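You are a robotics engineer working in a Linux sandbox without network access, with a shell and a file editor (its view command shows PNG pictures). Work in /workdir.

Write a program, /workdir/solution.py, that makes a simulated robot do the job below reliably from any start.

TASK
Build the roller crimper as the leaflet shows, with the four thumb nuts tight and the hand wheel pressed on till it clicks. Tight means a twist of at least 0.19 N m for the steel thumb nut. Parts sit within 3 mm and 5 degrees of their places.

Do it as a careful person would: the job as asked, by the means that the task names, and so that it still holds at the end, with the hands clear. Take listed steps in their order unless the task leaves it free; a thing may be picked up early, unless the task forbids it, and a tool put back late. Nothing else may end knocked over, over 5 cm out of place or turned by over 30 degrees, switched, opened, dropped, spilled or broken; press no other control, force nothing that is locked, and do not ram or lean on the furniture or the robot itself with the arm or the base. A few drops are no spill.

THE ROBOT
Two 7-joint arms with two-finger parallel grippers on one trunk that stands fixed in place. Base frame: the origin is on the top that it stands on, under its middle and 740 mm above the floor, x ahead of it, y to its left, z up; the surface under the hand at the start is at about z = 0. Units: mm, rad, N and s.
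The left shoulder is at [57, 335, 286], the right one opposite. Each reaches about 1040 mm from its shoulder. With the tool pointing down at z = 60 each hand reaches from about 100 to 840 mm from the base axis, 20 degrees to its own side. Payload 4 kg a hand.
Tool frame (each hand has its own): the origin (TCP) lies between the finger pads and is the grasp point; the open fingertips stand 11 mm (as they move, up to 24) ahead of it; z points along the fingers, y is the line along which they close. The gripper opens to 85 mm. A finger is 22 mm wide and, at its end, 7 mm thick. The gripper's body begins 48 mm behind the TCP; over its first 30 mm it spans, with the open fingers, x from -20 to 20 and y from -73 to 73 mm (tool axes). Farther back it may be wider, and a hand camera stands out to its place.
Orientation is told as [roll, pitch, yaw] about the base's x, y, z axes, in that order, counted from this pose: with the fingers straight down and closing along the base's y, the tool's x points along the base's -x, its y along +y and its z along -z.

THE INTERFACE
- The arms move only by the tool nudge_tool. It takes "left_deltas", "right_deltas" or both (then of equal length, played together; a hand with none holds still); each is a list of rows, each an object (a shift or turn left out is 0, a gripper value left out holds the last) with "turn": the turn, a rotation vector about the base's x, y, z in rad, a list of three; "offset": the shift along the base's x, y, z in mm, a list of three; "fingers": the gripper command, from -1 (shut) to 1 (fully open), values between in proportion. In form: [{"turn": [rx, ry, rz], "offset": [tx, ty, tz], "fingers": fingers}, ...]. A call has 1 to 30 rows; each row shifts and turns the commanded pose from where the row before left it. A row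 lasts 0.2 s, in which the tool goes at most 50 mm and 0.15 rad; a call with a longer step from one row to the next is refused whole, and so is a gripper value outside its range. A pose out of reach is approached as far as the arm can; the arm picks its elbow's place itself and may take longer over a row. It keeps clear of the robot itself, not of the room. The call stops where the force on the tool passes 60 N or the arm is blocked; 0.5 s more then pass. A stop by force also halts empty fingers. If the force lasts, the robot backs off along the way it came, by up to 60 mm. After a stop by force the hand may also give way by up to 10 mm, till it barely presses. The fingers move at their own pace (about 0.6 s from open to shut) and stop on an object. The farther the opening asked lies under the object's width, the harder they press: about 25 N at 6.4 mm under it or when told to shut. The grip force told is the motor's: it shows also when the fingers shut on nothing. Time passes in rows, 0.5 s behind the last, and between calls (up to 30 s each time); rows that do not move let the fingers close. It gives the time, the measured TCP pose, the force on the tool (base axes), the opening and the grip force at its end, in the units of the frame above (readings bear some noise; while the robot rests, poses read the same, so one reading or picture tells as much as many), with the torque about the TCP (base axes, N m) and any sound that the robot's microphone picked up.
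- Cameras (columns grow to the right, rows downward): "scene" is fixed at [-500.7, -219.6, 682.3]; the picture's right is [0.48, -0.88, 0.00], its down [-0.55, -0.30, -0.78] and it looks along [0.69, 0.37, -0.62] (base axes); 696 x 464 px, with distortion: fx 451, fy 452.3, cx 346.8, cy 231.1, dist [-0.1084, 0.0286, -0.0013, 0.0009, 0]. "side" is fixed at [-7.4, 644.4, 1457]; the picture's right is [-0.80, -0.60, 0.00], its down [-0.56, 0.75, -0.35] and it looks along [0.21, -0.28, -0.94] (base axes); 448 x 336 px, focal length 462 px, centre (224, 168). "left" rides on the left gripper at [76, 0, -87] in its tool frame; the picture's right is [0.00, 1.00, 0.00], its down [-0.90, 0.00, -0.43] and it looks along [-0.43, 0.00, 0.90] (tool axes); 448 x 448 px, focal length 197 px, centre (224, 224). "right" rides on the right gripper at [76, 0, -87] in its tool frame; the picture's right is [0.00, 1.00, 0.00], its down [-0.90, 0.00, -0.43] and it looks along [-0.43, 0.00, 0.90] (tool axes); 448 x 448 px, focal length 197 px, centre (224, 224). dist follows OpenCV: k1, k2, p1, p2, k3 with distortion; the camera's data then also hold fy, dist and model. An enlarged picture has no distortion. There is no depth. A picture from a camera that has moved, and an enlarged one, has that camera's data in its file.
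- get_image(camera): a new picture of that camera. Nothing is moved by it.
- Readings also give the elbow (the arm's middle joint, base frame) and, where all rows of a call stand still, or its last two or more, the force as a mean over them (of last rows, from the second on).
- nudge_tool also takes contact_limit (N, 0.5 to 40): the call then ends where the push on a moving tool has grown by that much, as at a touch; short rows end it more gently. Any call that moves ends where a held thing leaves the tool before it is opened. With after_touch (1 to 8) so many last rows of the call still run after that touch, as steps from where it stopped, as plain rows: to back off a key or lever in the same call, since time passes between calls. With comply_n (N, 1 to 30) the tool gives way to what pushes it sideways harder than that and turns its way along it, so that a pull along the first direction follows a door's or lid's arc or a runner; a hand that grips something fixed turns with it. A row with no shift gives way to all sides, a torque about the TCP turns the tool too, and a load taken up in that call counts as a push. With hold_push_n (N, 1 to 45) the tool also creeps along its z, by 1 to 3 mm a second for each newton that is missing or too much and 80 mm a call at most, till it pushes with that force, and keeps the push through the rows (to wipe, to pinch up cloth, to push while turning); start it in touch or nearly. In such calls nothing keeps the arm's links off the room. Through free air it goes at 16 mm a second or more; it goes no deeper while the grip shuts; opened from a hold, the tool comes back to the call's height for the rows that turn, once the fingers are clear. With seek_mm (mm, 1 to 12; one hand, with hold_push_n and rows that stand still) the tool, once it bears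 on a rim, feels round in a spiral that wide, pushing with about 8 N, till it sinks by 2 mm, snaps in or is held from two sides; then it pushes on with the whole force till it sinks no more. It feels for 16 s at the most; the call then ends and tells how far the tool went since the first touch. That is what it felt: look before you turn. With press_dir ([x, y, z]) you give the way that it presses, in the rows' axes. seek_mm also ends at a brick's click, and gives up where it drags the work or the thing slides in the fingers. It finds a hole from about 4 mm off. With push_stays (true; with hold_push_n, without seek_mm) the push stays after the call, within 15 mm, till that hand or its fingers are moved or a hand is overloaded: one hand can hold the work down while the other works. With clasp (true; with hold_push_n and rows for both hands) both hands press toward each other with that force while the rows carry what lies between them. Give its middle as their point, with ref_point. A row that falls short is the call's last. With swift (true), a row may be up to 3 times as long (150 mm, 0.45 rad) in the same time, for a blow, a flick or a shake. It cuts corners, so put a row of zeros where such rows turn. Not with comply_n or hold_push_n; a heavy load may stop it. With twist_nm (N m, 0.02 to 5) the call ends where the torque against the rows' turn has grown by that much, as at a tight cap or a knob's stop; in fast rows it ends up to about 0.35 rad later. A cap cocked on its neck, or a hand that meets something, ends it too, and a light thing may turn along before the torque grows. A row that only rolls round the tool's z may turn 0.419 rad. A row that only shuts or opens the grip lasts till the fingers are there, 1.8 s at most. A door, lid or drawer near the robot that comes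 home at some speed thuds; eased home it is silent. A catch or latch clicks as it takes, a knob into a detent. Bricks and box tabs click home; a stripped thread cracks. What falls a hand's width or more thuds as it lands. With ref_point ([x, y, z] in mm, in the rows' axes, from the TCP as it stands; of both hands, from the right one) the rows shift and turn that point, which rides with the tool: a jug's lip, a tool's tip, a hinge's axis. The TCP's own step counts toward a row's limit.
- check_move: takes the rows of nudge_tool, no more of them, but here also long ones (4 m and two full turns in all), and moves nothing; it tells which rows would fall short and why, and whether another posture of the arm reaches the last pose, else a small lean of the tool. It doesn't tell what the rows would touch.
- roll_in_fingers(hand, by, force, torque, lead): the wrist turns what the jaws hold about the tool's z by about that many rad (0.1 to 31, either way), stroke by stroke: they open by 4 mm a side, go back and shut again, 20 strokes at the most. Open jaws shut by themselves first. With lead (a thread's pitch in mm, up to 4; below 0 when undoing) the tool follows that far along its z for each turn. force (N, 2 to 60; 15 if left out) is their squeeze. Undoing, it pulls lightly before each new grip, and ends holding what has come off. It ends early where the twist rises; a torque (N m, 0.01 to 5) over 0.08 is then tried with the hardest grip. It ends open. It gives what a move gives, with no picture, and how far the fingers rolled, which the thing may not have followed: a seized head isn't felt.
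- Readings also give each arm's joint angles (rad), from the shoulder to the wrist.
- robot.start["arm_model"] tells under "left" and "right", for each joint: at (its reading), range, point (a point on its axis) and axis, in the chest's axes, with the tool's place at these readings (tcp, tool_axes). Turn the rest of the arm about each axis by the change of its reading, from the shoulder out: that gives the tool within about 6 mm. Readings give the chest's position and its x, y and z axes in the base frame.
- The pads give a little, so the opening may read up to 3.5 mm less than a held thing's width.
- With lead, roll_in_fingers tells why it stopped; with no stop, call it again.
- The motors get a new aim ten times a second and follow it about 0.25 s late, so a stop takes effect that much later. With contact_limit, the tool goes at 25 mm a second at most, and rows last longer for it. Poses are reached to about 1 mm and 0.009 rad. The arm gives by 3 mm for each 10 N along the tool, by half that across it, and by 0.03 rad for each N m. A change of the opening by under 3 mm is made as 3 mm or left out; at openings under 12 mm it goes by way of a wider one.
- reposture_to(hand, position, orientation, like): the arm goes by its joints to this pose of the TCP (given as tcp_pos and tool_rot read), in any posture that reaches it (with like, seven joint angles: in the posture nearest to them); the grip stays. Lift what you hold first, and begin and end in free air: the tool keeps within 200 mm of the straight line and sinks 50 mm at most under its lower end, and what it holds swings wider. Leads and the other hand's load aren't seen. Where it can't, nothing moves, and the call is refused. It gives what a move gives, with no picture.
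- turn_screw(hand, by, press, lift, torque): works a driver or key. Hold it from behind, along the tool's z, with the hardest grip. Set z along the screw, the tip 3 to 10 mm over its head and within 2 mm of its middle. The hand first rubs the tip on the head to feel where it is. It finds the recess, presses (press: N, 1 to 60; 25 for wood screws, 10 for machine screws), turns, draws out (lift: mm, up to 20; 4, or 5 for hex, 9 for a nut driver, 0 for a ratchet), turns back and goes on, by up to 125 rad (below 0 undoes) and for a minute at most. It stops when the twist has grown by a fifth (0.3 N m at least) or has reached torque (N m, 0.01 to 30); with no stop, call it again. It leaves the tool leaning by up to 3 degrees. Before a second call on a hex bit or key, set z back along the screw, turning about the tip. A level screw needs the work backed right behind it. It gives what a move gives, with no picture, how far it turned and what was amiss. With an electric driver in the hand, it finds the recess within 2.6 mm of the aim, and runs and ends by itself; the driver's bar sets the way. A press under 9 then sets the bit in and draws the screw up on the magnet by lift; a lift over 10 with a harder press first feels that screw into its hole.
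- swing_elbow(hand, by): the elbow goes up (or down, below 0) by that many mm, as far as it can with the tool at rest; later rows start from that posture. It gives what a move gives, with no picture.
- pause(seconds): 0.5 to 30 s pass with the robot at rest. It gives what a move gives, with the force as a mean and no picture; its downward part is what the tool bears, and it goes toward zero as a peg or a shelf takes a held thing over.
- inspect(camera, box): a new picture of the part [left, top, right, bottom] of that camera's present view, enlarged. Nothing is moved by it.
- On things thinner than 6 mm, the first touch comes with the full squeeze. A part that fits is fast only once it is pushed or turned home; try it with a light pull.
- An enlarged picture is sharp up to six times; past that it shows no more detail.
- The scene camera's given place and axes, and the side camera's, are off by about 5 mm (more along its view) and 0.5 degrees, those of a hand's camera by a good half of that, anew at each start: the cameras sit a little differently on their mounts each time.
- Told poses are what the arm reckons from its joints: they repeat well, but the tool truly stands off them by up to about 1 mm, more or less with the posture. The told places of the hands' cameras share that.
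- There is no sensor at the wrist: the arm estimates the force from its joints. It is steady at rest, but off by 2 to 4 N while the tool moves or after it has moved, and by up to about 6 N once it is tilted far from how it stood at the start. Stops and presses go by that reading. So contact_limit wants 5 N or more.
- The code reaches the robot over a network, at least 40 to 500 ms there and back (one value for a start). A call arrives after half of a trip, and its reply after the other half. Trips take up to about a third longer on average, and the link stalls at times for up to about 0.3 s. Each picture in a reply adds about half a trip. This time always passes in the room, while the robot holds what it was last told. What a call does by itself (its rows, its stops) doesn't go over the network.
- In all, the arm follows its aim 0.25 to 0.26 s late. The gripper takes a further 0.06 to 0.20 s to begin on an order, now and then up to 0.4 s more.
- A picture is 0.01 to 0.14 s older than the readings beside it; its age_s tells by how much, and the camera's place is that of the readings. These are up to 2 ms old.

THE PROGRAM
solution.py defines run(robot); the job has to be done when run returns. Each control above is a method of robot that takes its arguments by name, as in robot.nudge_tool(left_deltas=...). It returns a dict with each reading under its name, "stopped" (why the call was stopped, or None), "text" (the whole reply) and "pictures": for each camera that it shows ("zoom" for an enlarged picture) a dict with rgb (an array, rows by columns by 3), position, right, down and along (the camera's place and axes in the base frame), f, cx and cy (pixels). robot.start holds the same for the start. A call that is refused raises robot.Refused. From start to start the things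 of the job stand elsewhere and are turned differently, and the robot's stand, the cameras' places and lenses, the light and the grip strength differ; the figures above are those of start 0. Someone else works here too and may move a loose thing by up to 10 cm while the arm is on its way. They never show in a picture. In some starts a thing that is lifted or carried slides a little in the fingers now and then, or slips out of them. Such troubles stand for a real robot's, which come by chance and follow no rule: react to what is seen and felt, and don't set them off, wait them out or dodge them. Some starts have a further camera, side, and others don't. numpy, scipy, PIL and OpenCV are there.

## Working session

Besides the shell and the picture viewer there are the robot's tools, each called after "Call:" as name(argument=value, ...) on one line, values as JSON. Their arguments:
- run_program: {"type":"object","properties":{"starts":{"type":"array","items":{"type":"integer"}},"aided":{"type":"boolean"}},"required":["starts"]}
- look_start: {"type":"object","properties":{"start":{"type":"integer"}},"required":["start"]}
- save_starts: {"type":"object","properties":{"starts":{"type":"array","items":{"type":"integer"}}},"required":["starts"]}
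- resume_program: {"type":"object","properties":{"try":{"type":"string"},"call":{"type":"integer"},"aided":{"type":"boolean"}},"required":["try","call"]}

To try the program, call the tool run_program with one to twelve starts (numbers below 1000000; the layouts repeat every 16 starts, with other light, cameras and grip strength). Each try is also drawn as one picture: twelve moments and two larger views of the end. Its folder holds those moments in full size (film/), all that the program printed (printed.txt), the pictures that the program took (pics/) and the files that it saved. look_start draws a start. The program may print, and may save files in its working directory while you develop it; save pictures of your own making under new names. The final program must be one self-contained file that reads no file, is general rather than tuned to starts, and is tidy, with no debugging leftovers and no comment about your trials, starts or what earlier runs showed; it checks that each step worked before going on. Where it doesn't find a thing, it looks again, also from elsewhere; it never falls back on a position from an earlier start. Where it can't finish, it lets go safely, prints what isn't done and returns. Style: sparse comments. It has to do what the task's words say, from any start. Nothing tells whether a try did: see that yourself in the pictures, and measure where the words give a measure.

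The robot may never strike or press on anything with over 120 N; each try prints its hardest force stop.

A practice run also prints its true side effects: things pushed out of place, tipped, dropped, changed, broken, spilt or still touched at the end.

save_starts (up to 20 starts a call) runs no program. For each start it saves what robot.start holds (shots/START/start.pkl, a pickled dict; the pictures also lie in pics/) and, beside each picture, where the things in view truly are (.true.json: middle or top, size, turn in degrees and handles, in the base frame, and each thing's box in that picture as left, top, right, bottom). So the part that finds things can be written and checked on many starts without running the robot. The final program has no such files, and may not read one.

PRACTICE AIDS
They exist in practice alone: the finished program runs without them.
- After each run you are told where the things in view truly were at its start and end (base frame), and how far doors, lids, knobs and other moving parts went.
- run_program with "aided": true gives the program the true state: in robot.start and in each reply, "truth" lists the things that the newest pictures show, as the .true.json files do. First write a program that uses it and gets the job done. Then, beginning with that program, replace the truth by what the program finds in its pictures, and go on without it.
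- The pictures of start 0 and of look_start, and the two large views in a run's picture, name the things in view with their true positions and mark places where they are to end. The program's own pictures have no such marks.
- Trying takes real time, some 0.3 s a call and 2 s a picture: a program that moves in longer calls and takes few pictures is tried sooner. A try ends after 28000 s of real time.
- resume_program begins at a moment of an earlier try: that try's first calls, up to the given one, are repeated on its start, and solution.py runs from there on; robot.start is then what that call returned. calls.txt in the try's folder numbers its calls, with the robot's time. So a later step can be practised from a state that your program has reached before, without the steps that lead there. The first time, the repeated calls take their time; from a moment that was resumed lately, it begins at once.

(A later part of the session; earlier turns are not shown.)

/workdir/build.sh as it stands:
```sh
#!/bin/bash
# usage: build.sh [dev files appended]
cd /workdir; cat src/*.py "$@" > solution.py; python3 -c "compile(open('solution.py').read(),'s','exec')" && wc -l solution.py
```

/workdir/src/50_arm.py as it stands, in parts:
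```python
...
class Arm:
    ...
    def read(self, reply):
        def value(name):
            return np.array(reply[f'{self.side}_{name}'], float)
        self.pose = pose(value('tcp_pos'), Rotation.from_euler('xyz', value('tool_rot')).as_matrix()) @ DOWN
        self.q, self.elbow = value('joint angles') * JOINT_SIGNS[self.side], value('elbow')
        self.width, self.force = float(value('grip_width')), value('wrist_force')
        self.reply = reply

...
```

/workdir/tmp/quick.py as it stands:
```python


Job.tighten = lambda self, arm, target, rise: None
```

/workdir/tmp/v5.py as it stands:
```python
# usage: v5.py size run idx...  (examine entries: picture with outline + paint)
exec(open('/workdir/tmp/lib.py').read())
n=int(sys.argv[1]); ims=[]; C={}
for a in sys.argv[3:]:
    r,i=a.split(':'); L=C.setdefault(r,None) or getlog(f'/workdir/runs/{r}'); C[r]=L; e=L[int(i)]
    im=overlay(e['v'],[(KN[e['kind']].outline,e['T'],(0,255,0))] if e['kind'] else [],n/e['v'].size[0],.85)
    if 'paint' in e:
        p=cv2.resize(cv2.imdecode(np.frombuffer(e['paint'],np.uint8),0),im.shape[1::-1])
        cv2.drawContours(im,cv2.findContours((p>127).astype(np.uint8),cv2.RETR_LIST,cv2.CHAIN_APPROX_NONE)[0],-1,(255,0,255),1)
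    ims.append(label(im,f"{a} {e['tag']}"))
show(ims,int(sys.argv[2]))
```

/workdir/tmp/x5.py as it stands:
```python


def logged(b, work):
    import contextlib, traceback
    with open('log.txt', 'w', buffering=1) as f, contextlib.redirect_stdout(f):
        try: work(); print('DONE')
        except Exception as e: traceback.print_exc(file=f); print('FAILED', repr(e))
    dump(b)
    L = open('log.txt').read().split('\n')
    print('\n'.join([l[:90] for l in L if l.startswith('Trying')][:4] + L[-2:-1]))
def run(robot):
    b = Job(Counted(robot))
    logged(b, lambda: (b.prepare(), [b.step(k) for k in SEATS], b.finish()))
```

```bash
cd /workdir; grep -n "unwind\|held up\|wiggle" runs/033_start8/log.txt | cut -c1-200; grep -n "## hand wheel" -A60 runs/033_start8/log.txt | grep -v STOP | cut -c1-180; ./build.sh tmp/dbg.py tmp/x5.py tmp/quick.py tmp/drop.py
```

```text
3:unwind right [-1.35  0.07  2.52  1.8  -0.04  1.4  -0.02]
40:unwind left [-1.53 -0.1  -1.03  1.8  -0.09  1.4   0.15]
63:## hand wheel call 374 t 872.3
64-plan hand wheel right [ 243. -501.   30.] 6.77 0.1 45.6 lift False [ 0. -1. 15.]
65-   fitted 31 0.46 0.92 [0.1  0.01 0.  ]
66-   shut 886.8 err [-0.4  0.  -0.7] [ 4. -2.  3.] z 44.6 F [ 1.6 -2.3  1.8] w 23.7  
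67-pass on [328.86 106.    23.1 ] [ 0.  -0.1  1. ]
69-   set down 0.4 913.9 err [0. 0. 0.] [ 0. -0. -0.] z 37.8 F [-0.3 -0.7  0.3] w 23.7 stopped in row 9 (right hand): the force on the tool changed by as much as was asked; the com
70:## hand wheel call 388 t 916.9
71-plan hand wheel left [329. 106.  23.] 3.4 0.1 68.2 lift True [ 1.  0. 13.]
72-   fitted 32 0.6 0.48 [-16.18 -10.46   0.  ]
73-plan hand wheel left [313.  96.  23.] 0.7 0.1 68.2 lift True [ 1. -0. 13.]
74-   fitted 33 0.75 0.5 [ 1.01 -0.72  0.  ]
75-   shut 947.9 err [-0.2  0.5 -0. ] [-4. -0. -2.] z 35.9 F [-2.4 -0.8  0.1] w 44.9  
76-   in hand 34 0.77 [-0.65  0.73  0.54] [ 0.01 -6.85  8.75]
77-   slid 35 0.76 [-0.45  0.67  0.84] [ 0.   -6.79  0.86]
78-   plate 36 0.4 [-0.   -0.07] [-0.27]
80-   wheel [-0.42 -0.78  0.23] 970.0 err [0. 0. 0.] [-0.  0. -0.] z 78.5 F [-0.9 -2.6 -0.7] w 44.9 stopped in row 11 (left hand): the force on the tool changed by as much as was a
81-   press 15 [-0.8  -0.93  2.22] 972.3 err [0. 0. 0.] [ 0. -0.  0.] z 80.5 F [ -1.5 -14.8  -2.3] w 44.9  
82-   press 22 [-1.72 -1.09  4.12] 974.6 err [0. 0. 0.] [-0.  0. -0.] z 82.4 F [ -1.2 -22.9  -2.2] w 45.2  ['heard: snap']
83-   settled [ 0.89 -0.28  0.23] 979.3 err [ 0.8  1.8 -0.2] [ 2. -0.  2.] z 78.5 F [-3.   2.6  0.3] w 45.2  
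84-## feed table call 416 t 982.1
85-plan feed table right [228. 261.  20.] 0.94 0.0 58.0 lift True [ 0.  0. 31.]
86-   fitted 37 1.0 0.96 [-4.82 -1.05 -0.  ]
87-   shut 1010.1 err [ 0.3 -0.4 -0.1] [5. 4. 3.] z 50.9 F [ 0.7 -1.1 -0.8] w 36.0  
88-   in hand 38 0.99 [ 0.34 -0.67 -0.24] [-0.65  5.2  -3.02]
89-   slid 39 0.36 [-5.51  0.91 -8.43] [-0.36  6.66 -3.52]
90-   plate 40 1.0 [ 0.12 -0.62] [-1.48]
92-   insert 0.0 0.0 left [ 0.11  0.38 -0.24] 1022.6 err [0. 0. 0.] [-0. -0.  0.] z 60.9 F [ 0.9 -1.7 -1.8] w 36.0 stopped in row 5 (right hand): the force on the tool changed by a
93-   confirm 41 1.0 [ 0.72 -0.47 -0.72] [ 0.95 -1.91 -4.14]
94-## depth stop call 435 t 1026.1
95-plan depth stop left [202. 393.  26.] 4.9 0.3 40.0 lift True [15.  0. 36.]
96-   fitted 42 1.0 0.94 [ 0.3   0.08 -0.  ]
97-   shut 1036.5 err [ 0.2 -1.1  0.3] [-3.  2. -8.] z 62.7 F [-1.7  0.3  0.1] w 17.9  
99-Trying again: the depth stop slipped out of the fingers.
100-## depth stop call 442 t 1038.9
101-   overview 43 [[246.0, 397.0]]
102-   wide 44 [245.67 397.    25.  ] 1.0
103-   wide 45 [246.73 397.    27.  ] 1.97
104-   wide 46 [246.73 397.    27.  ] 2.97
105-   examine 47 0.95 [0.99 0.86] [215.36 391.8   25.66] [-0.  0.  1.] 
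106-   examine 48 0.95 [0.99 0.86] [215.36 391.8   25.66] [-0.  0.  1.] 
107-   examine 49 0.95 [0.99 0.86] [215.36 391.8   25.66] [-0.  0.  1.] 
108-plan depth stop left [215. 392.  26.] 4.76 0.3 40.0 lift True [-15.   0.  36.]
109-   fitted 50 1.0 0.94 [ 0.37 -0.09 -0.  ]
110-   shut 1070.3 err [-0.1  0.2  0.5] [ 4. -3. -4.] z 62.6 F [-0.9 -0.6  0.5] w 17.9  
111-   in hand 51 0.98 [ 1.91 -0.48 -0.36] [11.64 -6.67  4.77]
112-   slid 52 0.82 [ 2.63 -0.42 -0.68] [12.74 -6.38  4.28]
113-   plate 53 1.0 [-0.    0.31] [4.81]
114-   insert 0.0 0.0 left [-0.08 -0.26  0.57] 1093.6 err [0. 0. 0.] [-0. -0. -0.] z 74.1 F [-2.   0.2  5.5] w 17.9  
115-   confirm 54 0.88 [ 0.09  0.74 -1.07] [7.52 0.3  5.2 ]
116-DONE
2165 solution.py
```

Call:
run_program(starts=[1,2,4,5,10,11])

```text
start 1: the program ran to its end; ended at 2528 s after 994 calls; force stops 0; side effects: none; picture: runs/034_start1/film.png
truly, at the start (base frame, mm): lower bearing block middle [493.0, 192.0, 13.0], turned -171.0 degrees; lower bearing block middle [487.0, -26.0, 13.0], turned -2.0 degrees; plain roller middle [364.0, 346.0, 23.0], turned -86.0 degrees; double bearing block middle [160.0, -135.0, 15.0], turned 165.0 degrees; double bearing block middle [173.0, 96.0, 15.0], turned 105.0 degrees; drive roller middle [432.0, 420.0, 23.0], turned -87.0 degrees; bearing cap middle [95.0, -236.0, 14.0], turned 163.0 degrees; bearing cap middle [412.0, -176.0, 14.0], turned 1.0 degrees; spring bush middle [410.0, -81.0, 8.0], turned 32.0 degrees; spring bush middle [221.0, -267.0, 8.0], turned 122.0 degrees; spring bush middle [491.0, 61.0, 8.0], turned 50.0 degrees; spring bush middle [508.0, -356.0, 8.0], turned 9.0 degrees; feed table middle [349.0, 525.0, 20.0], turned 179.0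 degrees; depth stop middle [487.0, 658.0, 26.0], turned 18.0 degrees; steel thumb nut middle [310.0, -255.0, 7.0], turned 159.0 degrees; steel thumb nut middle [432.0, -382.0, 7.0], turned -37.0 degrees
truly, at the end (base frame, mm): lower bearing block middle [368.0, 28.0, 23.0], turned 90.0 degrees; lower bearing block middle [368.0, 272.0, 23.0], turned 90.0 degrees; plain roller middle [368.0, 150.0, 36.0], turned -180.0 degrees; double bearing block middle [367.0, 272.0, 51.0], turned -90.0 degrees; double bearing block middle [369.0, 29.0, 51.0], turned 90.0 degrees; drive roller middle [403.0, 581.0, 14.0], turned -80.0 degrees; bearing cap middle [95.0, -236.0, 14.0], turned 163.0 degrees; bearing cap middle [412.0, -176.0, 14.0], turned 1.0 degrees; spring bush middle [410.0, -81.0, 8.0], turned 32.0 degrees; spring bush middle [221.0, -267.0, 8.0], turned 122.0 degrees; spring bush middle [491.0, 61.0, 8.0], turned 50.0 degrees; spring bush middle [508.0, -356.0, 8.0], turned 9.0 degrees; feed table middle [341.0, 604.0, 20.0], turned -170.0 degrees; depth stop middle [486.0, 662.0, 26.0], turned 14.0 degrees; steel thumb nut middle [310.0, -255.0, 7.0], turned 159.0 degrees; steel thumb nut middle [432.0, -382.0, 7.0], turned -37.0 degrees
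Trying again: let go plain roller lift.
Trying again: let go drive roller lift.
Trying again: the drive roller could not be picked up where it lay.
Trying again: the drive roller could not be picked up where it lay.
FAILED Trouble('the drive roller could not be fitted')

start 2: the program ran to its end; ended at 3948 s after 1610 calls; force stops 0; side effects: none; picture: runs/034_start2/film.png
truly, at the start (base frame, mm): lower bearing block middle [180.0, -86.0, 13.0], turned -49.0 degrees; lower bearing block middle [494.0, -191.0, 13.0], turned -61.0 degrees; plain roller middle [296.0, 334.0, 23.0], turned -86.0 degrees; double bearing block middle [242.0, -327.0, 15.0], turned 70.0 degrees; double bearing block middle [486.0, -20.0, 15.0], turned -151.0 degrees; drive roller middle [380.0, 420.0, 23.0], turned -87.0 degrees; bearing cap middle [352.0, -284.0, 14.0], turned 62.0 degrees; bearing cap middle [543.0, -265.0, 14.0], turned -32.0 degrees; spring bush middle [437.0, -122.0, 8.0], turned -145.0 degrees; spring bush middle [230.0, 49.0, 8.0], turned 64.0 degrees; spring bush middle [484.0, -134.0, 8.0], turned -153.0 degrees; spring bush middle [196.0, -177.0, 8.0], turned 37.0 degrees; feed table middle [366.0, 491.0, 20.0], turned -1.0 degrees; depth stop middle [383.0, 648.0, 26.0], turned -70.0 degrees; steel thumb nut middle [111.0, -170.0, 7.0], turned 0.0 degrees; steel thumb nut middle [246.0, -103.0, 7.0], turned 30.0 degrees
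truly, at the end (base frame, mm): lower bearing block middle [369.0, 272.0, 23.0], turned 91.0 degrees; lower bearing block middle [367.0, 28.0, 23.0], turned -90.0 degrees; plain roller middle [368.0, 151.0, 35.0], turned 0.0 degrees; double bearing block middle [367.0, 28.0, 51.0], turned 90.0 degrees; double bearing block middle [368.0, 272.0, 51.0], turned -90.0 degrees; drive roller middle [368.0, 140.0, 65.0], turned 0.0 degrees; bearing cap middle [369.0, 272.0, 80.0], turned 90.0 degrees; bearing cap middle [367.0, 28.0, 80.0], turned -90.0 degrees; spring bush middle [392.0, 28.0, 102.0], turned -134.0 degrees; spring bush middle [343.0, 272.0, 102.0], turned 58.0 degrees; spring bush middle [393.0, 271.0, 102.0], turned -126.0 degrees; spring bush middle [343.0, 28.0, 102.0], turned 68.0 degrees; feed table middle [314.0, 151.0, 30.0], turned -90.0 degrees; depth stop middle [413.0, 150.0, 36.0], turned 90.0 degrees; steel thumb nut middle [343.0, 272.0, 123.0], turned -10.0 degrees; steel thumb nut middle [393.0, 272.0, 123.0], turned -11.0 degrees
Trying again: let go plain roller seat.
Trying again: let go double bearing block lift.
Trying again: the double bearing block needs a new look.
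Trying again: the double bearing block could not be picked up where it lay.
DONE

start 4: the program ran to its end; ended at 1718 s after 788 calls; force stops 0; side effects: none; picture: runs/034_start4/film.png
truly, at the start (base frame, mm): lower bearing block middle [132.0, -208.0, 13.0], turned -21.0 degrees; lower bearing block middle [196.0, 63.0, 13.0], turned 57.0 degrees; plain roller middle [377.0, 340.0, 23.0], turned -90.0 degrees; double bearing block middle [548.0, -314.0, 15.0], turned 39.0 degrees; double bearing block middle [582.0, -186.0, 15.0], turned -47.0 degrees; drive roller middle [422.0, 434.0, 23.0], turned -88.0 degrees; bearing cap middle [483.0, -231.0, 14.0], turned -178.0 degrees; bearing cap middle [189.0, -59.0, 14.0], turned 50.0 degrees; spring bush middle [496.0, 106.0, 8.0], turned -47.0 degrees; spring bush middle [345.0, -154.0, 8.0], turned 69.0 degrees; spring bush middle [165.0, -306.0, 8.0], turned -150.0 degrees; spring bush middle [299.0, -96.0, 8.0], turned 161.0 degrees; feed table middle [368.0, 492.0, 20.0], turned 0.0 degrees; depth stop middle [351.0, 598.0, 26.0], turned -18.0 degrees; steel thumb nut middle [376.0, -43.0, 7.0], turned -153.0 degrees; steel thumb nut middle [243.0, -147.0, 7.0], turned 136.0 degrees
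truly, at the end (base frame, mm): lower bearing block middle [368.0, 272.0, 23.0], turned 89.0 degrees; lower bearing block middle [368.0, 28.0, 23.0], turned -91.0 degrees; plain roller middle [368.0, 151.0, 35.0], turned 180.0 degrees; double bearing block middle [368.0, 272.0, 51.0], turned 89.0 degrees; double bearing block middle [368.0, 28.0, 51.0], turned -90.0 degrees; drive roller middle [367.0, 141.0, 65.0], turned 180.0 degrees; bearing cap middle [367.0, 28.0, 80.0], turned 90.0 degrees; bearing cap middle [368.0, 272.0, 80.0], turned -91.0 degrees; spring bush middle [393.0, 28.0, 102.0], turned -37.0 degrees; spring bush middle [343.0, 28.0, 102.0], turned -85.0 degrees; spring bush middle [392.0, 272.0, 102.0], turned -141.0 degrees; spring bush middle [343.0, 272.0, 102.0], turned 169.0 degrees; feed table middle [313.0, 150.0, 30.0], turned 90.0 degrees; depth stop middle [413.0, 150.0, 36.0], turned -90.0 degrees; steel thumb nut middle [343.0, 272.0, 123.0], turned -122.0 degrees; steel thumb nut middle [343.0, 28.0, 123.0], turned 166.0 degrees
Trying again: let go lower bearing block plate.
Trying again: the lower bearing block slipped out of the fingers.
Trying again: the lower bearing block slipped out of the fingers.
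Trying again: let go double bearing block plate.
DONE

start 5: the program ran to its end; ended at 1458 s after 675 calls; force stops 0; side effects: none; picture: runs/034_start5/film.png
truly, at the start (base frame, mm): lower bearing block middle [379.0, -390.0, 13.0], turned 11.0 degrees; lower bearing block middle [334.0, -283.0, 13.0], turned 160.0 degrees; plain roller middle [372.0, 334.0, 23.0], turned -93.0 degrees; double bearing block middle [206.0, -332.0, 15.0], turned -83.0 degrees; double bearing block middle [514.0, -276.0, 15.0], turned 68.0 degrees; drive roller middle [364.0, 437.0, 23.0], turned -91.0 degrees; bearing cap middle [212.0, -92.0, 14.0], turned -96.0 degrees; bearing cap middle [637.0, -128.0, 14.0], turned -29.0 degrees; spring bush middle [487.0, 93.0, 8.0], turned 14.0 degrees; spring bush middle [426.0, -98.0, 8.0], turned -167.0 degrees; spring bush middle [461.0, -72.0, 8.0], turned 76.0 degrees; spring bush middle [248.0, -226.0, 8.0], turned 108.0 degrees; feed table middle [368.0, 492.0, 20.0], turned 0.0 degrees; depth stop middle [392.0, 624.0, 26.0], turned 114.0 degrees; steel thumb nut middle [240.0, 54.0, 7.0], turned 174.0 degrees; steel thumb nut middle [370.0, -149.0, 7.0], turned 148.0 degrees
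truly, at the end (base frame, mm): lower bearing block middle [368.0, 28.0, 23.0], turned 90.0 degrees; lower bearing block middle [369.0, 272.0, 23.0], turned 90.0 degrees; plain roller middle [368.0, 151.0, 35.0], turned 180.0 degrees; double bearing block middle [369.0, 273.0, 51.0], turned -90.0 degrees; double bearing block middle [369.0, 28.0, 51.0], turned 90.0 degrees; drive roller middle [369.0, 140.0, 65.0], turned 0.0 degrees; bearing cap middle [369.0, 273.0, 80.0], turned -90.0 degrees; bearing cap middle [369.0, 28.0, 80.0], turned 90.0 degrees; spring bush middle [343.0, 28.0, 102.0], turned 25.0 degrees; spring bush middle [393.0, 272.0, 102.0], turned -136.0 degrees; spring bush middle [343.0, 272.0, 102.0], turned 106.0 degrees; spring bush middle [393.0, 28.0, 102.0], turned 137.0 degrees; feed table middle [314.0, 151.0, 30.0], turned -90.0 degrees; depth stop middle [413.0, 149.0, 36.0], turned -90.0 degrees; steel thumb nut middle [343.0, 28.0, 123.0], turned 162.0 degrees; steel thumb nut middle [393.0, 28.0, 123.0], turned 158.0 degrees
Trying again: let go lower bearing block lift.
Trying again: let go plain roller lift.
Trying again: let go double bearing block lift.
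Trying again: let go drive roller lift.
DONE

start 10: the program ran to its end; ended at 1719 s after 742 calls; force stops 0; side effects: none; picture: runs/034_start10/film.png
truly, at the start (base frame, mm): lower bearing block middle [185.0, 181.0, 13.0], turned 119.0 degrees; lower bearing block middle [404.0, -240.0, 13.0], turned 18.0 degrees; plain roller middle [350.0, 344.0, 23.0], turned -82.0 degrees; double bearing block middle [68.0, -112.0, 15.0], turned -109.0 degrees; double bearing block middle [606.0, -113.0, 15.0], turned -105.0 degrees; drive roller middle [416.0, 428.0, 23.0], turned -95.0 degrees; bearing cap middle [428.0, -125.0, 14.0], turned 177.0 degrees; bearing cap middle [472.0, -11.0, 14.0], turned -11.0 degrees; spring bush middle [451.0, -235.0, 8.0], turned -1.0 degrees; spring bush middle [229.0, -288.0, 8.0], turned 97.0 degrees; spring bush middle [502.0, -289.0, 8.0], turned -161.0 degrees; spring bush middle [366.0, -52.0, 8.0], turned -102.0 degrees; feed table middle [280.0, 514.0, 20.0], turned -14.0 degrees; depth stop middle [200.0, 624.0, 26.0], turned -6.0 degrees; steel thumb nut middle [563.0, -171.0, 7.0], turned 88.0 degrees; steel thumb nut middle [238.0, -32.0, 7.0], turned 151.0 degrees
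truly, at the end (base frame, mm): lower bearing block middle [369.0, 272.0, 23.0], turned 90.0 degrees; lower bearing block middle [369.0, 27.0, 23.0], turned -90.0 degrees; plain roller middle [369.0, 148.0, 36.0], turned 180.0 degrees; double bearing block middle [369.0, 272.0, 51.0], turned 90.0 degrees; double bearing block middle [368.0, 28.0, 51.0], turned 90.0 degrees; drive roller middle [415.0, 387.0, 15.0], turned -99.0 degrees; bearing cap middle [428.0, -125.0, 14.0], turned 177.0 degrees; bearing cap middle [472.0, -11.0, 14.0], turned -11.0 degrees; spring bush middle [451.0, -235.0, 8.0], turned -1.0 degrees; spring bush middle [229.0, -288.0, 8.0], turned 97.0 degrees; spring bush middle [502.0, -289.0, 8.0], turned -161.0 degrees; spring bush middle [366.0, -52.0, 8.0], turned -102.0 degrees; feed table middle [281.0, 518.0, 20.0], turned -10.0 degrees; depth stop middle [200.0, 624.0, 26.0], turned -6.0 degrees; steel thumb nut middle [563.0, -171.0, 7.0], turned 88.0 degrees; steel thumb nut middle [238.0, -32.0, 7.0], turned 151.0 degrees
Trying again: let go lower bearing block lift.
Trying again: the lower bearing block slipped out of the fingers.
Trying again: let go double bearing block plate.
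Trying again: the double bearing block slipped out of the fingers.
FAILED Trouble('the drive roller could not be fitted')

start 11: the program ran to its end; ended at 1646 s after 707 calls; force stops 0; side effects: none; picture: runs/034_start11/film.png
truly, at the start (base frame, mm): lower bearing block middle [146.0, 205.0, 13.0], turned 41.0 degrees; lower bearing block middle [334.0, 19.0, 13.0], turned 83.0 degrees; plain roller middle [302.0, 389.0, 23.0], turned -84.0 degrees; double bearing block middle [237.0, -34.0, 15.0], turned 158.0 degrees; double bearing block middle [121.0, 111.0, 15.0], turned -79.0 degrees; drive roller middle [286.0, 466.0, 23.0], turned -87.0 degrees; bearing cap middle [232.0, -141.0, 14.0], turned 59.0 degrees; bearing cap middle [439.0, -236.0, 14.0], turned 158.0 degrees; spring bush middle [451.0, 233.0, 8.0], turned -18.0 degrees; spring bush middle [442.0, 62.0, 8.0], turned 31.0 degrees; spring bush middle [491.0, -273.0, 8.0], turned 129.0 degrees; spring bush middle [445.0, -20.0, 8.0], turned -84.0 degrees; feed table middle [337.0, 577.0, 20.0], turned -158.0 degrees; depth stop middle [278.0, 731.0, 26.0], turned 176.0 degrees; steel thumb nut middle [207.0, -252.0, 7.0], turned 136.0 degrees; steel thumb nut middle [66.0, -188.0, 7.0], turned -60.0 degrees
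truly, at the end (base frame, mm): lower bearing block middle [318.0, 78.0, 23.0], turned 90.0 degrees; lower bearing block middle [317.0, 322.0, 23.0], turned 90.0 degrees; plain roller middle [318.0, 200.0, 35.0], turned 0.0 degrees; double bearing block middle [318.0, 79.0, 51.0], turned 90.0 degrees; double bearing block middle [318.0, 323.0, 51.0], turned -90.0 degrees; drive roller middle [318.0, 190.0, 65.0], turned 0.0 degrees; bearing cap middle [318.0, 78.0, 80.0], turned 90.0 degrees; bearing cap middle [319.0, 323.0, 80.0], turned -90.0 degrees; spring bush middle [293.0, 78.0, 102.0], turned 20.0 degrees; spring bush middle [343.0, 78.0, 102.0], turned 179.0 degrees; spring bush middle [293.0, 322.0, 102.0], turned -14.0 degrees; feed table middle [264.0, 200.0, 30.0], turned 90.0 degrees; depth stop middle [363.0, 201.0, 36.0], turned -90.0 degrees; steel thumb nut middle [343.0, 322.0, 123.0], turned -173.0 degrees; steel thumb nut middle [293.0, 322.0, 123.0], turned -70.0 degrees; steel thumb nut middle [293.0, 78.0, 123.0], turned -99.0 degrees
Trying again: let go lower bearing block seat.
Trying again: the plain roller slipped out of the fingers.
Trying again: let go drive roller lift.
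Trying again: the drive roller is out of reach.
DONE
```

```bash
cd /workdir; cat > tmp/sl.py <<'E'
# usage: sl.py RUN [from-pattern] [to-pattern] [maxlines]
import sys,re
L=open(f'/workdir/runs/{sys.argv[1]}/log.txt').read().split('\n'); on=len(sys.argv)<3; out=[]; last=''
for l in L:
    if not on and sys.argv[2] in l: on=True
    elif on and len(sys.argv)>3 and sys.argv[3] and sys.argv[3] in l: break
    if not on: continue
    t=l.split(); k=t[0] if t else ''
    l=re.sub(r' +',' ',l)
    if k in('wide','STOP','slid','plate','stock') or (k=='examine' and last=='examine'): last=k; continue
    if k in('shut','insert','on','seek','set','dragged','wiggle'): l=re.sub(r'err \[.*?\] \[.*?\] ','',l).split('stopped')[0]
    if k=='overview': l=l[:100]
    last=k; out.append(l[:150])
print('\n'.join(out[:int(sys.argv[4]) if len(sys.argv)>4 else 999]))
E
python3 tmp/sl.py 034_start1 "lets go drive" "" 150
```

```text
HARNESS lets go drive roller lift [422.46 425.13 175.14]
Trying again: let go drive roller lift.
## drive roller call 144 t 307.7
 overview 36 [[415.0, 587.0]]
 overview 37 [[415.0, 587.0], [388.0, 590.0]]
 examine 41 0.58 [0.48 0.71] [378.42 590.19 15.26] [ 0. -0. 1.] 
 examine 47 0.56 [0.5 0.65] [356.95 586.98 15.33] [-0. 0. 1.] 
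 examine 53 0.54 [0.52 0.57] [368.68 588.49 15.28] [ 0. -0. 1.] 
 examine 59 0.54 [0.52 0.57] [390.43 588.5 15.19] [-0. -0. 1.] 
 overview 62 [[410.0, 587.0]]
 overview 63 [[372.0, 593.0]]
 overview 64 [[283.0, 618.0]]
 examine 68 0.62 [0.52 0.76] [368.31 587.59 15.4 ] [0. 0. 1.] 
 examine 74 0.54 [0.48 0.64] [358.8 587.61 15.4 ] [0. 0. 1.] 
 overview 77 []
 overview 78 []
 overview 79 [[286.0, 586.0]]
 examine 83 0.67 [0.55 0.84] [368.73 587.73 15.06] [-0. 0. 1.] 
 examine 89 0.58 [0.52 0.67] [390.3 591.83 15.23] [0. 0. 1.] 
 overview 92 []
 overview 93 [[440.0, 586.0]]
 overview 94 []
 overview 95 []
 overview 96 [[425.0, 587.0]]
 overview 97 [[257.0, 585.0]]
 overview 98 []
 overview 99 []
 overview 100 []
 overview 101 []
plan drive roller left [390. 592. 15.] 2.23 0.3 44.6 lift True [ 2. 0. 18.]
 fitted 102 0.66 0.81 [ -2.05 -15.07 0. ]
plan drive roller left [388. 577. 15.] 3.27 0.0 34.6 lift True [ 0. -0. 16.]
 fitted 103 0.52 0.83 [7.16 5.4 0. ]
plan drive roller left [395. 582. 15.] 1.65 0.0 38.6 lift True [-0. -0. 16.]
 fitted 104 0.64 0.77 [-2.13 -5.6 -0. ]
Trying again: the drive roller could not be picked up where it lay.
## drive roller call 239 t 556.0
 overview 105 [[420.0, 584.0]]
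 examine 109 0.59 [0.54 0.71] [346.59 593.95 23.15] [-0. -0. 1.] 
 examine 115 0.58 [0.55 0.62] [364.69 587.5 15.23] [0. 0. 1.] 
 overview 118 [[389.0, 591.0], [-22.0, 770.0]]
 examine 122 0.56 [0.52 0.62] [358.09 587.66 15.37] [-0. -0. 1.] 
 examine 128 0.59 [0.5 0.72] [364.14 587.27 15.21] [-0. 0. 1.] 
 overview 131 [[-22.0, 770.0], [423.0, 581.0]]
 overview 132 [[-22.0, 770.0], [393.0, 589.0]]
 examine 136 0.24 [0.36 0.05] [131.28 801.4 109.93] [-1. -0. -0.] 
 overview 139 [[387.0, 618.0]]
 overview 140 []
 overview 141 [[288.0, 585.0]]
 examine 145 0.64 [0.55 0.77] [368.88 587.98 15.04] [-0. 0. 1.] 
 examine 151 0.56 [0.5 0.66] [357.4 586.57 15.2 ] [-0. -0. 1.] 
 overview 154 []
 overview 155 []
 overview 156 [[425.0, 591.0]]
 overview 157 []
 overview 158 [[352.0, 593.0]]
 examine 162 0.5 [0.49 0.52] [390.53 580.04 14.98] [-0. 0. 1.] 
 examine 168 0.62 [0.5 0.8] [379.66 588.42 15.16] [ 0. -0. 1.] 
plan drive roller left [380. 588. 15.] 1.68 0.2 44.6 lift True [-2. -0. 18.]
 fitted 171 0.46 0.76 [ 11.59 -12.65 -0. ]
plan drive roller left [391. 576. 15.] 5.06 0.0 34.6 lift True [-6. 0. 16.]
 fitted 172 0.6 0.8 [ 2.41 0.92 -0. ]
Trying again: the drive roller could not be picked up where it lay.
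## drive roller call 325 t 778.7
 overview 173 [[410.0, 584.0]]
 examine 177 0.47 [0.5 0.41] [390.15 592.33 15.3 ] [0. 0. 1.] 
 examine 183 0.48 [0.48 0.49] [380.81 582.02 15.26] [ 0. -0. 1.] 
 overview 186 [[389.0, 591.0], [-17.0, 768.0]]
 examine 190 0.5 [0.51 0.49] [391.21 588.22 15.23] [ 0. -0. 1.] 
 examine 196 0.57 [0.47 0.72] [373.67 586.76 15.18] [0. 0. 1.] 
 overview 199 [[-17.0, 768.0], [403.0, 585.0]]
 overview 200 [[-17.0, 768.0], [395.0, 589.0]]
 examine 204 0.29 [0.37 0.16] [ 45.23 784.4 15.38] [0. 0. 1.] 
 overview 207 [[396.0, 618.0]]
 overview 208 []
 overview 209 [[287.0, 587.0]]
 examine 213 0.67 [0.58 0.8 ] [368.48 588.24 15.14] [-0. -0. 1.] 
 examine 219 0.55 [0.52 0.6 ] [390.87 588.46 15.19] [0. 0. 1.] 
 overview 222 []
 overview 223 []
 overview 224 [[424.0, 591.0]]
 overview 225 []
 overview 226 [[352.0, 592.0]]
 overview 227 []
 overview 228 []
 overview 229 [[429.0, 587.0]]
 overview 230 []
 overview 231 [[309.0, 588.0]]
 examine 235 0.64 [0.53 0.81] [358.64 584.36 15.19] [-0. -0. 1.] 
plan drive roller left [359. 584. 15.] 1.11 0.0 38.6 lift True [-0. 0. 16.]
 fitted 238 0.68 0.78 [33.87 -8.18 -0. ]
plan drive roller left [393. 576. 15.] 5.16 0.3 34.6 lift True [ 2. 0. 18.]
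 fitted 239 0.69 0.75 [ 2.36 0.57 -0. ]
Trying again: the drive roller could not be picked up where it lay.
## drive roller call 415 t 1005.2
 overview 240 [[440.0, 587.0]]
 examine 244 0.61 [0.52 0.74] [360. 588.36 15.53] [0. 0. 1.] 
 examine 250 0.47 [0.5 0.42] [391.31 588.98 15.27] [-0. -0. 1.] 
 overview 253 [[389.0, 592.0], [-17.0, 767.0]]
 examine 257 0.58 [0.47 0.74] [382.8 590.53 15.14] [-0. -0. 1.] 
 examine 263 0.58 [0.54 0.66] [370.03 587.94 15.31] [0. 0. 1.] 
 overview 266 [[-17.0, 767.0], [388.0, 589.0], [139.0, 778.0]]
 examine 270 0.5 [0.58 0.51] [393. 633.6 56.5] [-0.32 -0. 0.95] askew
 overview 276 [[-17.0, 767.0], [391.0, 589.0]]
 examine 280 0.24 [0.43 0.09] [162.36 795.27 112.22] [-0.9 0. 0.44] askew
 overview 283 [[387.0, 618.0]]
 overview 284 []
 overview 285 [[291.0, 588.0]]
 examine 289 0.53 [0.56 0.5 ] [390.82 587.53 15. ] [0. 0. 1.] 
 examine 295 0.61 [0.52 0.75] [368.64 588.1 15.34] [0. 0. 1.] 
plan drive roller left [369. 588. 15.] 1.68 0.2 44.6 lift True [-2. 0. 18.]
 fitted 298 0.56 0.79 [ 22.11 -11.99 -0. ]
plan drive roller left [391. 576. 15.] 6.55 0.2 34.6 lift True [-2. -0. 18.]
 fitted 299 0.66 0.84 [ 0.45 -0.42 -0. ]
Trying again: the drive roller could not be picked up where it lay.
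## drive roller call 492 t 1193.6
 overview 300 [[316.0, 587.0]]
 examine 304 0.63 [0.55 0.74] [368.33 589.23 15.25] [0. 0. 1.] 
plan drive roller left [368. 589. 15.] 1.69 0.2 44.6 lift True [-2. 0. 18.]
 fitted 307 0.45 0.74 [21.84 -9.68 -0. ]
plan drive roller left [390. 580. 15.] 7.1 0.3 34.6 lift True [-10. -0. 18.]
 fitted 308 0.69 0.75 [ 6.62 -1.9 0. ]
Trying again: the drive roller could not be picked up where it lay.
## drive roller call 508 t 1230.7
 overview 309 [[425.0, 589.0]]
 examine 313 0.53 [0.52 0.54] [379.93 582.86 15.3 ] [0. 0. 1.] 
 examine 319 0.56 [0.47 0.68] [382.66 588.23 15.28] [ 0. -0. 1.] 
 overview 322 [[389.0, 592.0]]
 examine 326 0.56 [0.51 0.63] [390.73 590.44 15.05] [0. 0. 1.] 
 examine 332 0.51 [0.49 0.53] [381.97 593.02 15.31] [-0. 0. 1.] 
 overview 335 [[400.0, 586.0]]
 overview 336 [[393.0, 589.0]]
 overview 337 [[357.0, 620.0]]
 examine 341 0.56 [0.5 0.65] [389.96 590.92 15.4 ] [0. 0. 1.] 
 examine 347 0.58 [0.52 0.66] [391.3 592.81 15.31] [ 0. -0. 1.] 
 overview 350 []
 overview 351 [[353.0, 593.0]]
 overview 352 []
 overview 353 []
 overview 354 [[422.0, 592.0]]
 overview 355 []
 overview 356 [[306.0, 587.0]]
 examine 360 0.64 [0.54 0.78] [358.55 586.79 14.96] [ 0. -0. 1.] 
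plan drive roller left [359. 587. 15.] 0.35 0.0 44.6 lift True [ 0. 0. 16.]
 fitted 363 0.73 0.79 [ 34.12 -10.53 -0. ]
plan drive roller left [393. 576. 15.] 6.39 0.1 34.6 lift True [13. 0. 17.]
 fitted 364 0.63 0.77 [ 0.68 0.25 -0. ]
Trying again: the drive roller could not be picked up where it lay.
## drive roller call 583 t 1417.9
 overview 365 [[411.0, 587.0]]
```

```bash
cd /workdir && python3 tmp/v5.py 400 3 034_start1:41 034_start1:42 034_start1:43 034_start1:102 034_start1:103 034_start1:104 034_start1:83 034_start1:84 034_start1:85
```

```text
(no output)
```

View /workdir/tmp/a.png

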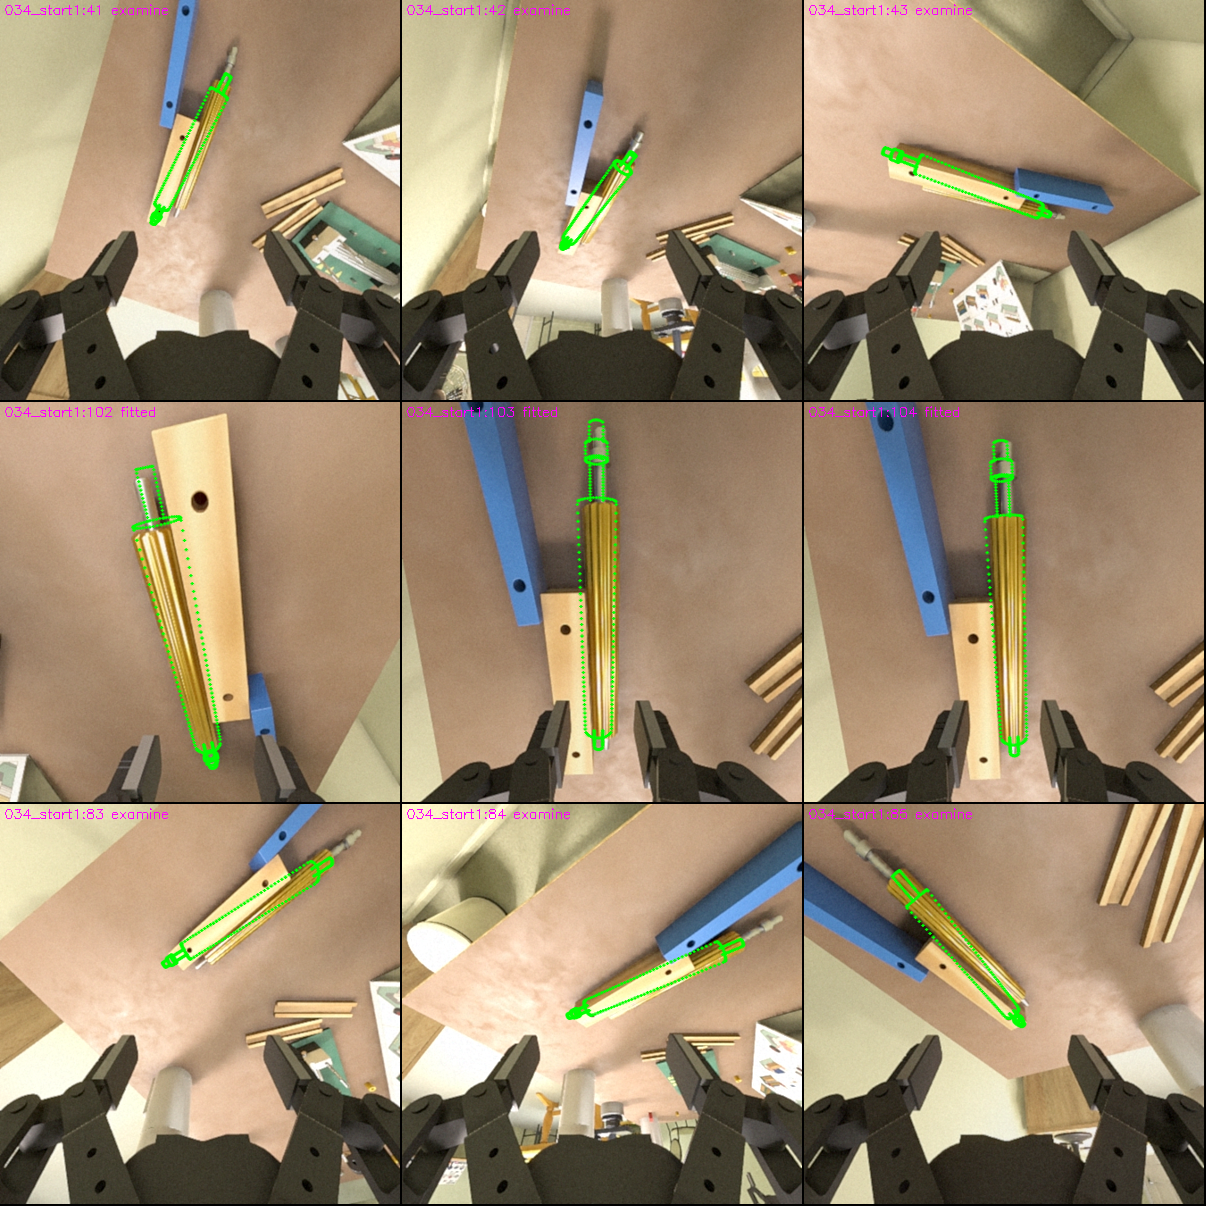

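```bash
cd /workdir && python3 tmp/sl.py 034_start10 "## drive roller" "" 400 | grep -v overview | head -90; python3 tmp/sl.py 034_start11 "## drive roller" "## bearing" 400 | grep -v overview | head -60
```

```text
## drive roller call 255 t 531.8
plan drive roller left [404. 428. 23.] 1.65 0.2 52.6 lift True [-2. 0. 18.]
 fitted 65 0.67 0.91 [ 2.4 1.8 -0. ]
plan drive roller left [406. 430. 23.] 0.28 0.0 52.6 lift True [ 0. -0. 16.]
 fitted 66 0.77 0.85 [-1.28 0.5 -0. ]
 shut 546.8 z 40.0 F [-1. -1.7 1.4] w 29.0 
HARNESS lets go drive roller lift [407.84 435.02 173.62]
Trying again: let go drive roller lift.
## drive roller call 268 t 553.2
 examine 71 0.48 [0.55 0.38] [395.28 459.58 14.81] [-0. -0. 1.] 
 examine 77 0.53 [0.61 0.41] [394.85 458. 14.02] [-0. 0. 1.] 
 examine 84 0.47 [0.56 0.34] [395.39 458.24 14.5 ] [ 0. -0. 1.] 
 examine 90 0.52 [0.59 0.41] [395.19 459.47 14.44] [-0. 0. 1.] 
 examine 96 0.57 [0.62 0.5 ] [395.27 458.88 14.63] [ 0. -0. 1.] 
 examine 102 0.55 [0.63 0.42] [395.06 458.27 14.33] [-0. -0. 1.] 
 examine 127 0.58 [0.63 0.51] [395.18 458.55 14.33] [-0. 0. 1.] 
 examine 133 0.54 [0.62 0.42] [395.01 459.09 14.48] [-0. 0. 1.] 
plan drive roller left [395. 458. 14.] 15.08 0.0 32.0 drag False [123. 0. 22.]
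 fitted 137 0.69 0.63 [ 4.5 0.14 -0. ]
 shut 798.0 z 36.6 F [-0.7 -0.8 3.1] w 15.5 
Trying again: the drive roller could not be picked up where it lay.
## drive roller call 367 t 800.9
 examine 142 0.5 [0.55 0.41] [394.72 458.71 14.3 ] [-0. -0. 1.] 
 examine 148 0.54 [0.63 0.41] [394.85 458.91 14.15] [-0. 0. 1.] 
 examine 155 0.49 [0.54 0.41] [395.03 459.27 14.76] [ 0. -0. 1.] 
 examine 161 0.54 [0.62 0.41] [395.08 459.11 14.55] [-0. -0. 1.] 
 examine 167 0.58 [0.62 0.52] [395.3 459.32 14.57] [-0. -0. 1.] 
 examine 173 0.53 [0.61 0.41] [395.07 459.19 14.53] [-0. -0. 1.] 
plan drive roller left [395. 459. 14.] 16.15 0.3 32.0 drag False [120. 0. 24.]
unwind left [-0.55 0.18 2.29 1.84 -0.13 1.41 0.26]
 fitted 197 0.69 0.54 [ 0.01 0.1 -0. ]
 shut 1034.9 z 39.2 F [ 0.5 -1.5 2.4] w 9.6 
 dragged [ -0. -40. 4.] 1037.8 z 42.4 F [-0.4 0.8 -2.8] w 9.6 
Trying again: the drive roller could not be picked up where it lay.
## drive roller call 461 t 1040.9
 examine 202 0.6 [0.61 0.6 ] [395.83 418.48 14.83] [0. 0. 1.] 
plan drive roller left [396. 418. 15.] 15.72 0.2 32.0 drag False [121. 0. 23.]
 fitted 205 0.67 0.58 [-0.64 1.86 -0. ]
 shut 1073.7 z 38.3 F [-0.2 -1.7 1.4] w 9.6 
 dragged [ -0. -40. 4.] 1076.7 z 42.7 F [ 0.8 1.2 -1.7] w 9.9 
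Trying again: the drive roller could not be picked up where it lay.
## drive roller call 476 t 1079.8
 examine 210 0.55 [0.54 0.56] [397.99 387.72 15.14] [0. 0. 1.] 
 examine 216 0.6 [0.61 0.6 ] [397.8 385.98 15.17] [0. 0. 1.] 
plan drive roller left [398. 386. 15.] 15.98 0.1 32.0 drag False [-122. 0. 23.]
 fitted 219 0.58 0.64 [ 0.87 -0.27 -0. ]
 shut 1131.0 z 37.3 F [-0.2 -0.3 3. ] w 9.9 
 dragged [15.31 36.96 4. ] 1133.9 z 41.7 F [-1. -1.5 -0.1] w 9.9 
Trying again: the drive roller could not be picked up where it lay.
## drive roller call 497 t 1137.2
 examine 224 0.67 [0.68 0.66] [412.52 424.01 14.58] [ 0. -0. 1.] 
plan drive roller left [413. 424. 15.] 15.76 0.1 32.0 drag False [-122. 0. 23.]
 fitted 227 0.71 0.61 [ 0.91 -0.98 -0. ]
 shut 1167.2 z 37.4 F [-0.9 1.6 2.9] w 9.6 
 dragged [-15.31 -36.96 4. ] 1170.2 z 41.5 F [-2. 1. -1.2] w 9.9 
Trying again: the drive roller could not be picked up where it lay.
## drive roller call 512 t 1173.1
 examine 232 0.63 [0.68 0.56] [397.3 388. 15.12] [0. 0. 1.] 
plan drive roller left [397. 388. 15.] 16.24 0.4 32.0 drag False [-119. 0. 24.]
 fitted 235 0.71 0.61 [ 2.21 -1.11 -0. ]
 shut 1206.5 z 39.8 F [-1.4 1.4 3.1] w 9.6 
 dragged [15.31 36.96 4. ] 1209.5 z 44.1 F [-3.2 0.5 1.6] w 9.6 
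Trying again: the drive roller could not be picked up where it lay.
## drive roller call 527 t 1212.7
 examine 240 0.66 [0.68 0.62] [407.37 407.18 15.09] [ 0. -0. 1.] 
plan drive roller left [407. 407. 15.] 16.26 0.4 32.0 drag False [-119. -0. 24.]
 fitted 243 0.65 0.66 [ 2.18 -0.9 -0. ]
 shut 1246.0 z 38.5 F [-1.7 0.2 4. ] w 9.6 
 dragged [-15.31 -36.96 4. ] 1248.9 z 41.8 F [-1.4 2.3 1.1] w 10.6 
Trying again: the drive roller could not be picked up where it lay.
## drive roller call 542 t 1252.2
 examine 248 0.62 [0.62 0.62] [397.65 386.27 15.21] [0. 0. 1.] 
plan drive roller left [398. 386. 15.] 17.52 0.2 24.0 drag False [121. 0. 24.]
 fitted 251 0.71 0.49 [-0.61 1.32 -0. ]
plan drive roller left [397. 388. 15.] 17.4 0.2 32.0 drag False [-121. -0. 24.]
 fitted 252 0.71 0.52 [ 0.12 -0.08 -0. ]
 shut 1287.7 z 39.2 F [-0.9 -0.9 1.6] w 9.6 
 dragged [15.31 36.96 4. ] 1290.5 z 45.3 F [ 0.5 -1. -0.4] w 0.0 
Trying again: the drive roller could not be picked up where it lay.
## drive roller call 560 t 1293.5
 examine 257 0.6 [0.62 0.58] [403.47 386.05 14.61] [ 0. -0. 1.] 
plan drive roller left [403. 386. 15.] 15.95 0.1 32.0 drag False [-122. 0. 23.]
 fitted 260 0.83 0.61 [ 0.6 0.96 -0. ]
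 shut 1328.6 z 36.9 F [-1.5 0.1 1.8] w 9.9 
 dragged [ 0. 40. 4.] 1331.5 z 41.7 F [-1.4 -0.7 0.4] w 9.9 
Trying again: the drive roller could not be picked up where it lay.
## drive roller call 576 t 1334.5
 examine 265 0.66 [0.68 0.62] [402.39 427.24 14.49] [-0. 0. 1.] 
plan drive roller left [402. 427. 14.] 15.06 0.0 32.0 drag False [123. 0. 22.]
 fitted 268 0.71 0.64 [ 5.19 0.76 -0. ]
## drive roller call 131 t 291.7
plan drive roller left [289. 471. 23.] 1.08 0.0 52.6 lift True [ 0. 0. 16.]
 fitted 39 0.67 0.9 [-13.76 -6.82 -0. ]
plan drive roller left [275. 464. 23.] 1.33 0.1 52.6 lift True [ 1. 0. 17.]
 fitted 40 0.61 0.92 [ 0.99 0.68 -0. ]
 shut 309.5 z 40.6 F [0.4 0.6 0.4] w 29.1 
HARNESS lets go drive roller lift [287.76 460.63 174.42]
Trying again: let go drive roller lift.
## drive roller call 145 t 315.9
 examine 45 0.42 [0.64 0.09] [159.5 382.7 15.34] [0. 0. 1.] 
 examine 51 0.42 [0.6 0.15] [243.17 394.57 15.53] [0. 0. 1.] 
 examine 57 0.43 [0.61 0.17] [241.77 394.06 15.24] [0. 0. 1.] 
 examine 63 0.41 [0.62 0.09] [127.66 375.52 15.27] [0. 0. 1.] 
 examine 70 0.45 [0.66 0.15] [242.92 394.68 15.27] [ 0. -0. 1.] 
 examine 76 0.39 [0.6 0.06] [125.8 375.42 15.44] [ 0. -0. 1.] 
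Trying again: the drive roller is out of reach.
## drive roller call 223 t 529.4
 examine 102 0.52 [0.69 0.26] [265.63 396.57 14.78] [-0. -0. 1.] 
unwind left [ 0.26 -0.14 0.83 1.83 0.1 1.4 -0.12]
 examine 108 0.41 [0.56 0.19] [236.85 391.63 15.31] [-0. 0. 1.] 
 examine 115 0.05 [0.3 0.18] [-134.28 449.61 115.77] [0.38 0. 0.92] askew
 examine 121 0.41 [0.57 0.17] [242.42 392.85 15.28] [0. 0. 1.] 
 examine 127 0.54 [0.72 0.28] [265.67 395.17 14.55] [-0. 0. 1.] 
 examine 133 0.44 [0.66 0.09] [136.3 377.45 15.14] [-0. -0. 1.] 
plan drive roller left [266. 395. 15.] 15.74 0.2 32.0 drag False [125. 0. 24.]
 fitted 153 0.67 0.91 [3.67 0.4 0. ]
 shut 762.7 z 38.9 F [-0.3 -0.5 -1.2] w 9.6 
 dragged [28.28 28.28 4. ] 765.6 z 42.5 F [-1. -1.5 -4.2] w 9.6 
Trying again: the drive roller could not be picked up where it lay.
## drive roller call 312 t 768.5
 examine 158 0.7 [0.64 0.79] [292.18 436.7 15.19] [0. 0. 1.] 
plan drive roller left [292. 437. 15.] 15.04 0.0 32.0 drag False [123. 0. 22.]
 fitted 161 0.4 0.85 [6.88 0.4 0. ]
Trying again: the drive roller could not be picked up where it lay.
## drive roller call 323 t 795.6
 examine 166 0.71 [0.64 0.83] [292.34 436.03 14.98] [-0. -0. 1.] 
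plan drive roller left [292. 436. 15.] 15.92 0.3 32.0 drag False [126. 0. 24.]
 fitted 169 0.6 0.91 [ 5.91 -0.03 0. ]
 shut 826.5 z 39.5 F [ 0.1 -0.8 0.1] w 9.6 
 dragged [-36.96 -15.31 4. ] 829.4 z 43.5 F [ 0.1 1.6 -3. ] w 9.6 
Trying again: the drive roller could not be picked up where it lay.
## drive roller call 338 t 832.4
 examine 174 0.67 [0.65 0.69] [256.91 421.58 14.93] [ 0. -0. 1.] 
plan drive roller left [257. 422. 15.] 15.04 0.0 18.0 drag False [123. 0. 22.]
 fitted 177 0.63 0.62 [ 3.22 -0.24 -0. ]
 shut 861.7 z 36.1 F [ 0.5 -0.9 -0.7] w 15.5 
Trying again: the drive roller could not be picked up where it lay.
## drive roller call 352 t 865.2
 examine 182 0.65 [0.64 0.67] [256.91 421.38 15.1 ] [ 0. -0. 1.] 
plan drive roller left [257. 421. 15.] 15.92 0.3 32.0 drag False [126. 0. 24.]
 fitted 185 0.58 0.92 [8.2 1.38 0. ]
plan drive roller left [265. 423. 15.] 15.62 0.2 32.0 drag False [-125. 0. 23.]
 fitted 186 0.57 0.93 [-1.02 -1.27 0. ]
plan drive roller left [264. 421. 15.] 15.92 0.3 32.0 drag False [126. 0. 24.]
 fitted 187 0.53 0.91 [ 2.41 1.03 -0. ]
plan drive roller left [267. 423. 15.] 15.33 0.1 32.0 drag False [-124. -0. 23.]
 fitted 188 0.52 0.92 [-5.94 -0.2 0. ]
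Trying again: the drive roller could not be picked up where it lay.
## drive roller call 371 t 899.1
 examine 193 0.65 [0.61 0.7 ] [256.84 420.99 14.76] [ 0. -0. 1.] 
```

```bash
cd /workdir && python3 tmp/v5.py 400 3 034_start10:71 034_start10:137 034_start10:219 034_start10:216 034_start10:227 034_start10:224 034_start11:45 034_start11:153 034_start11:161
```

```text
(no output)
```

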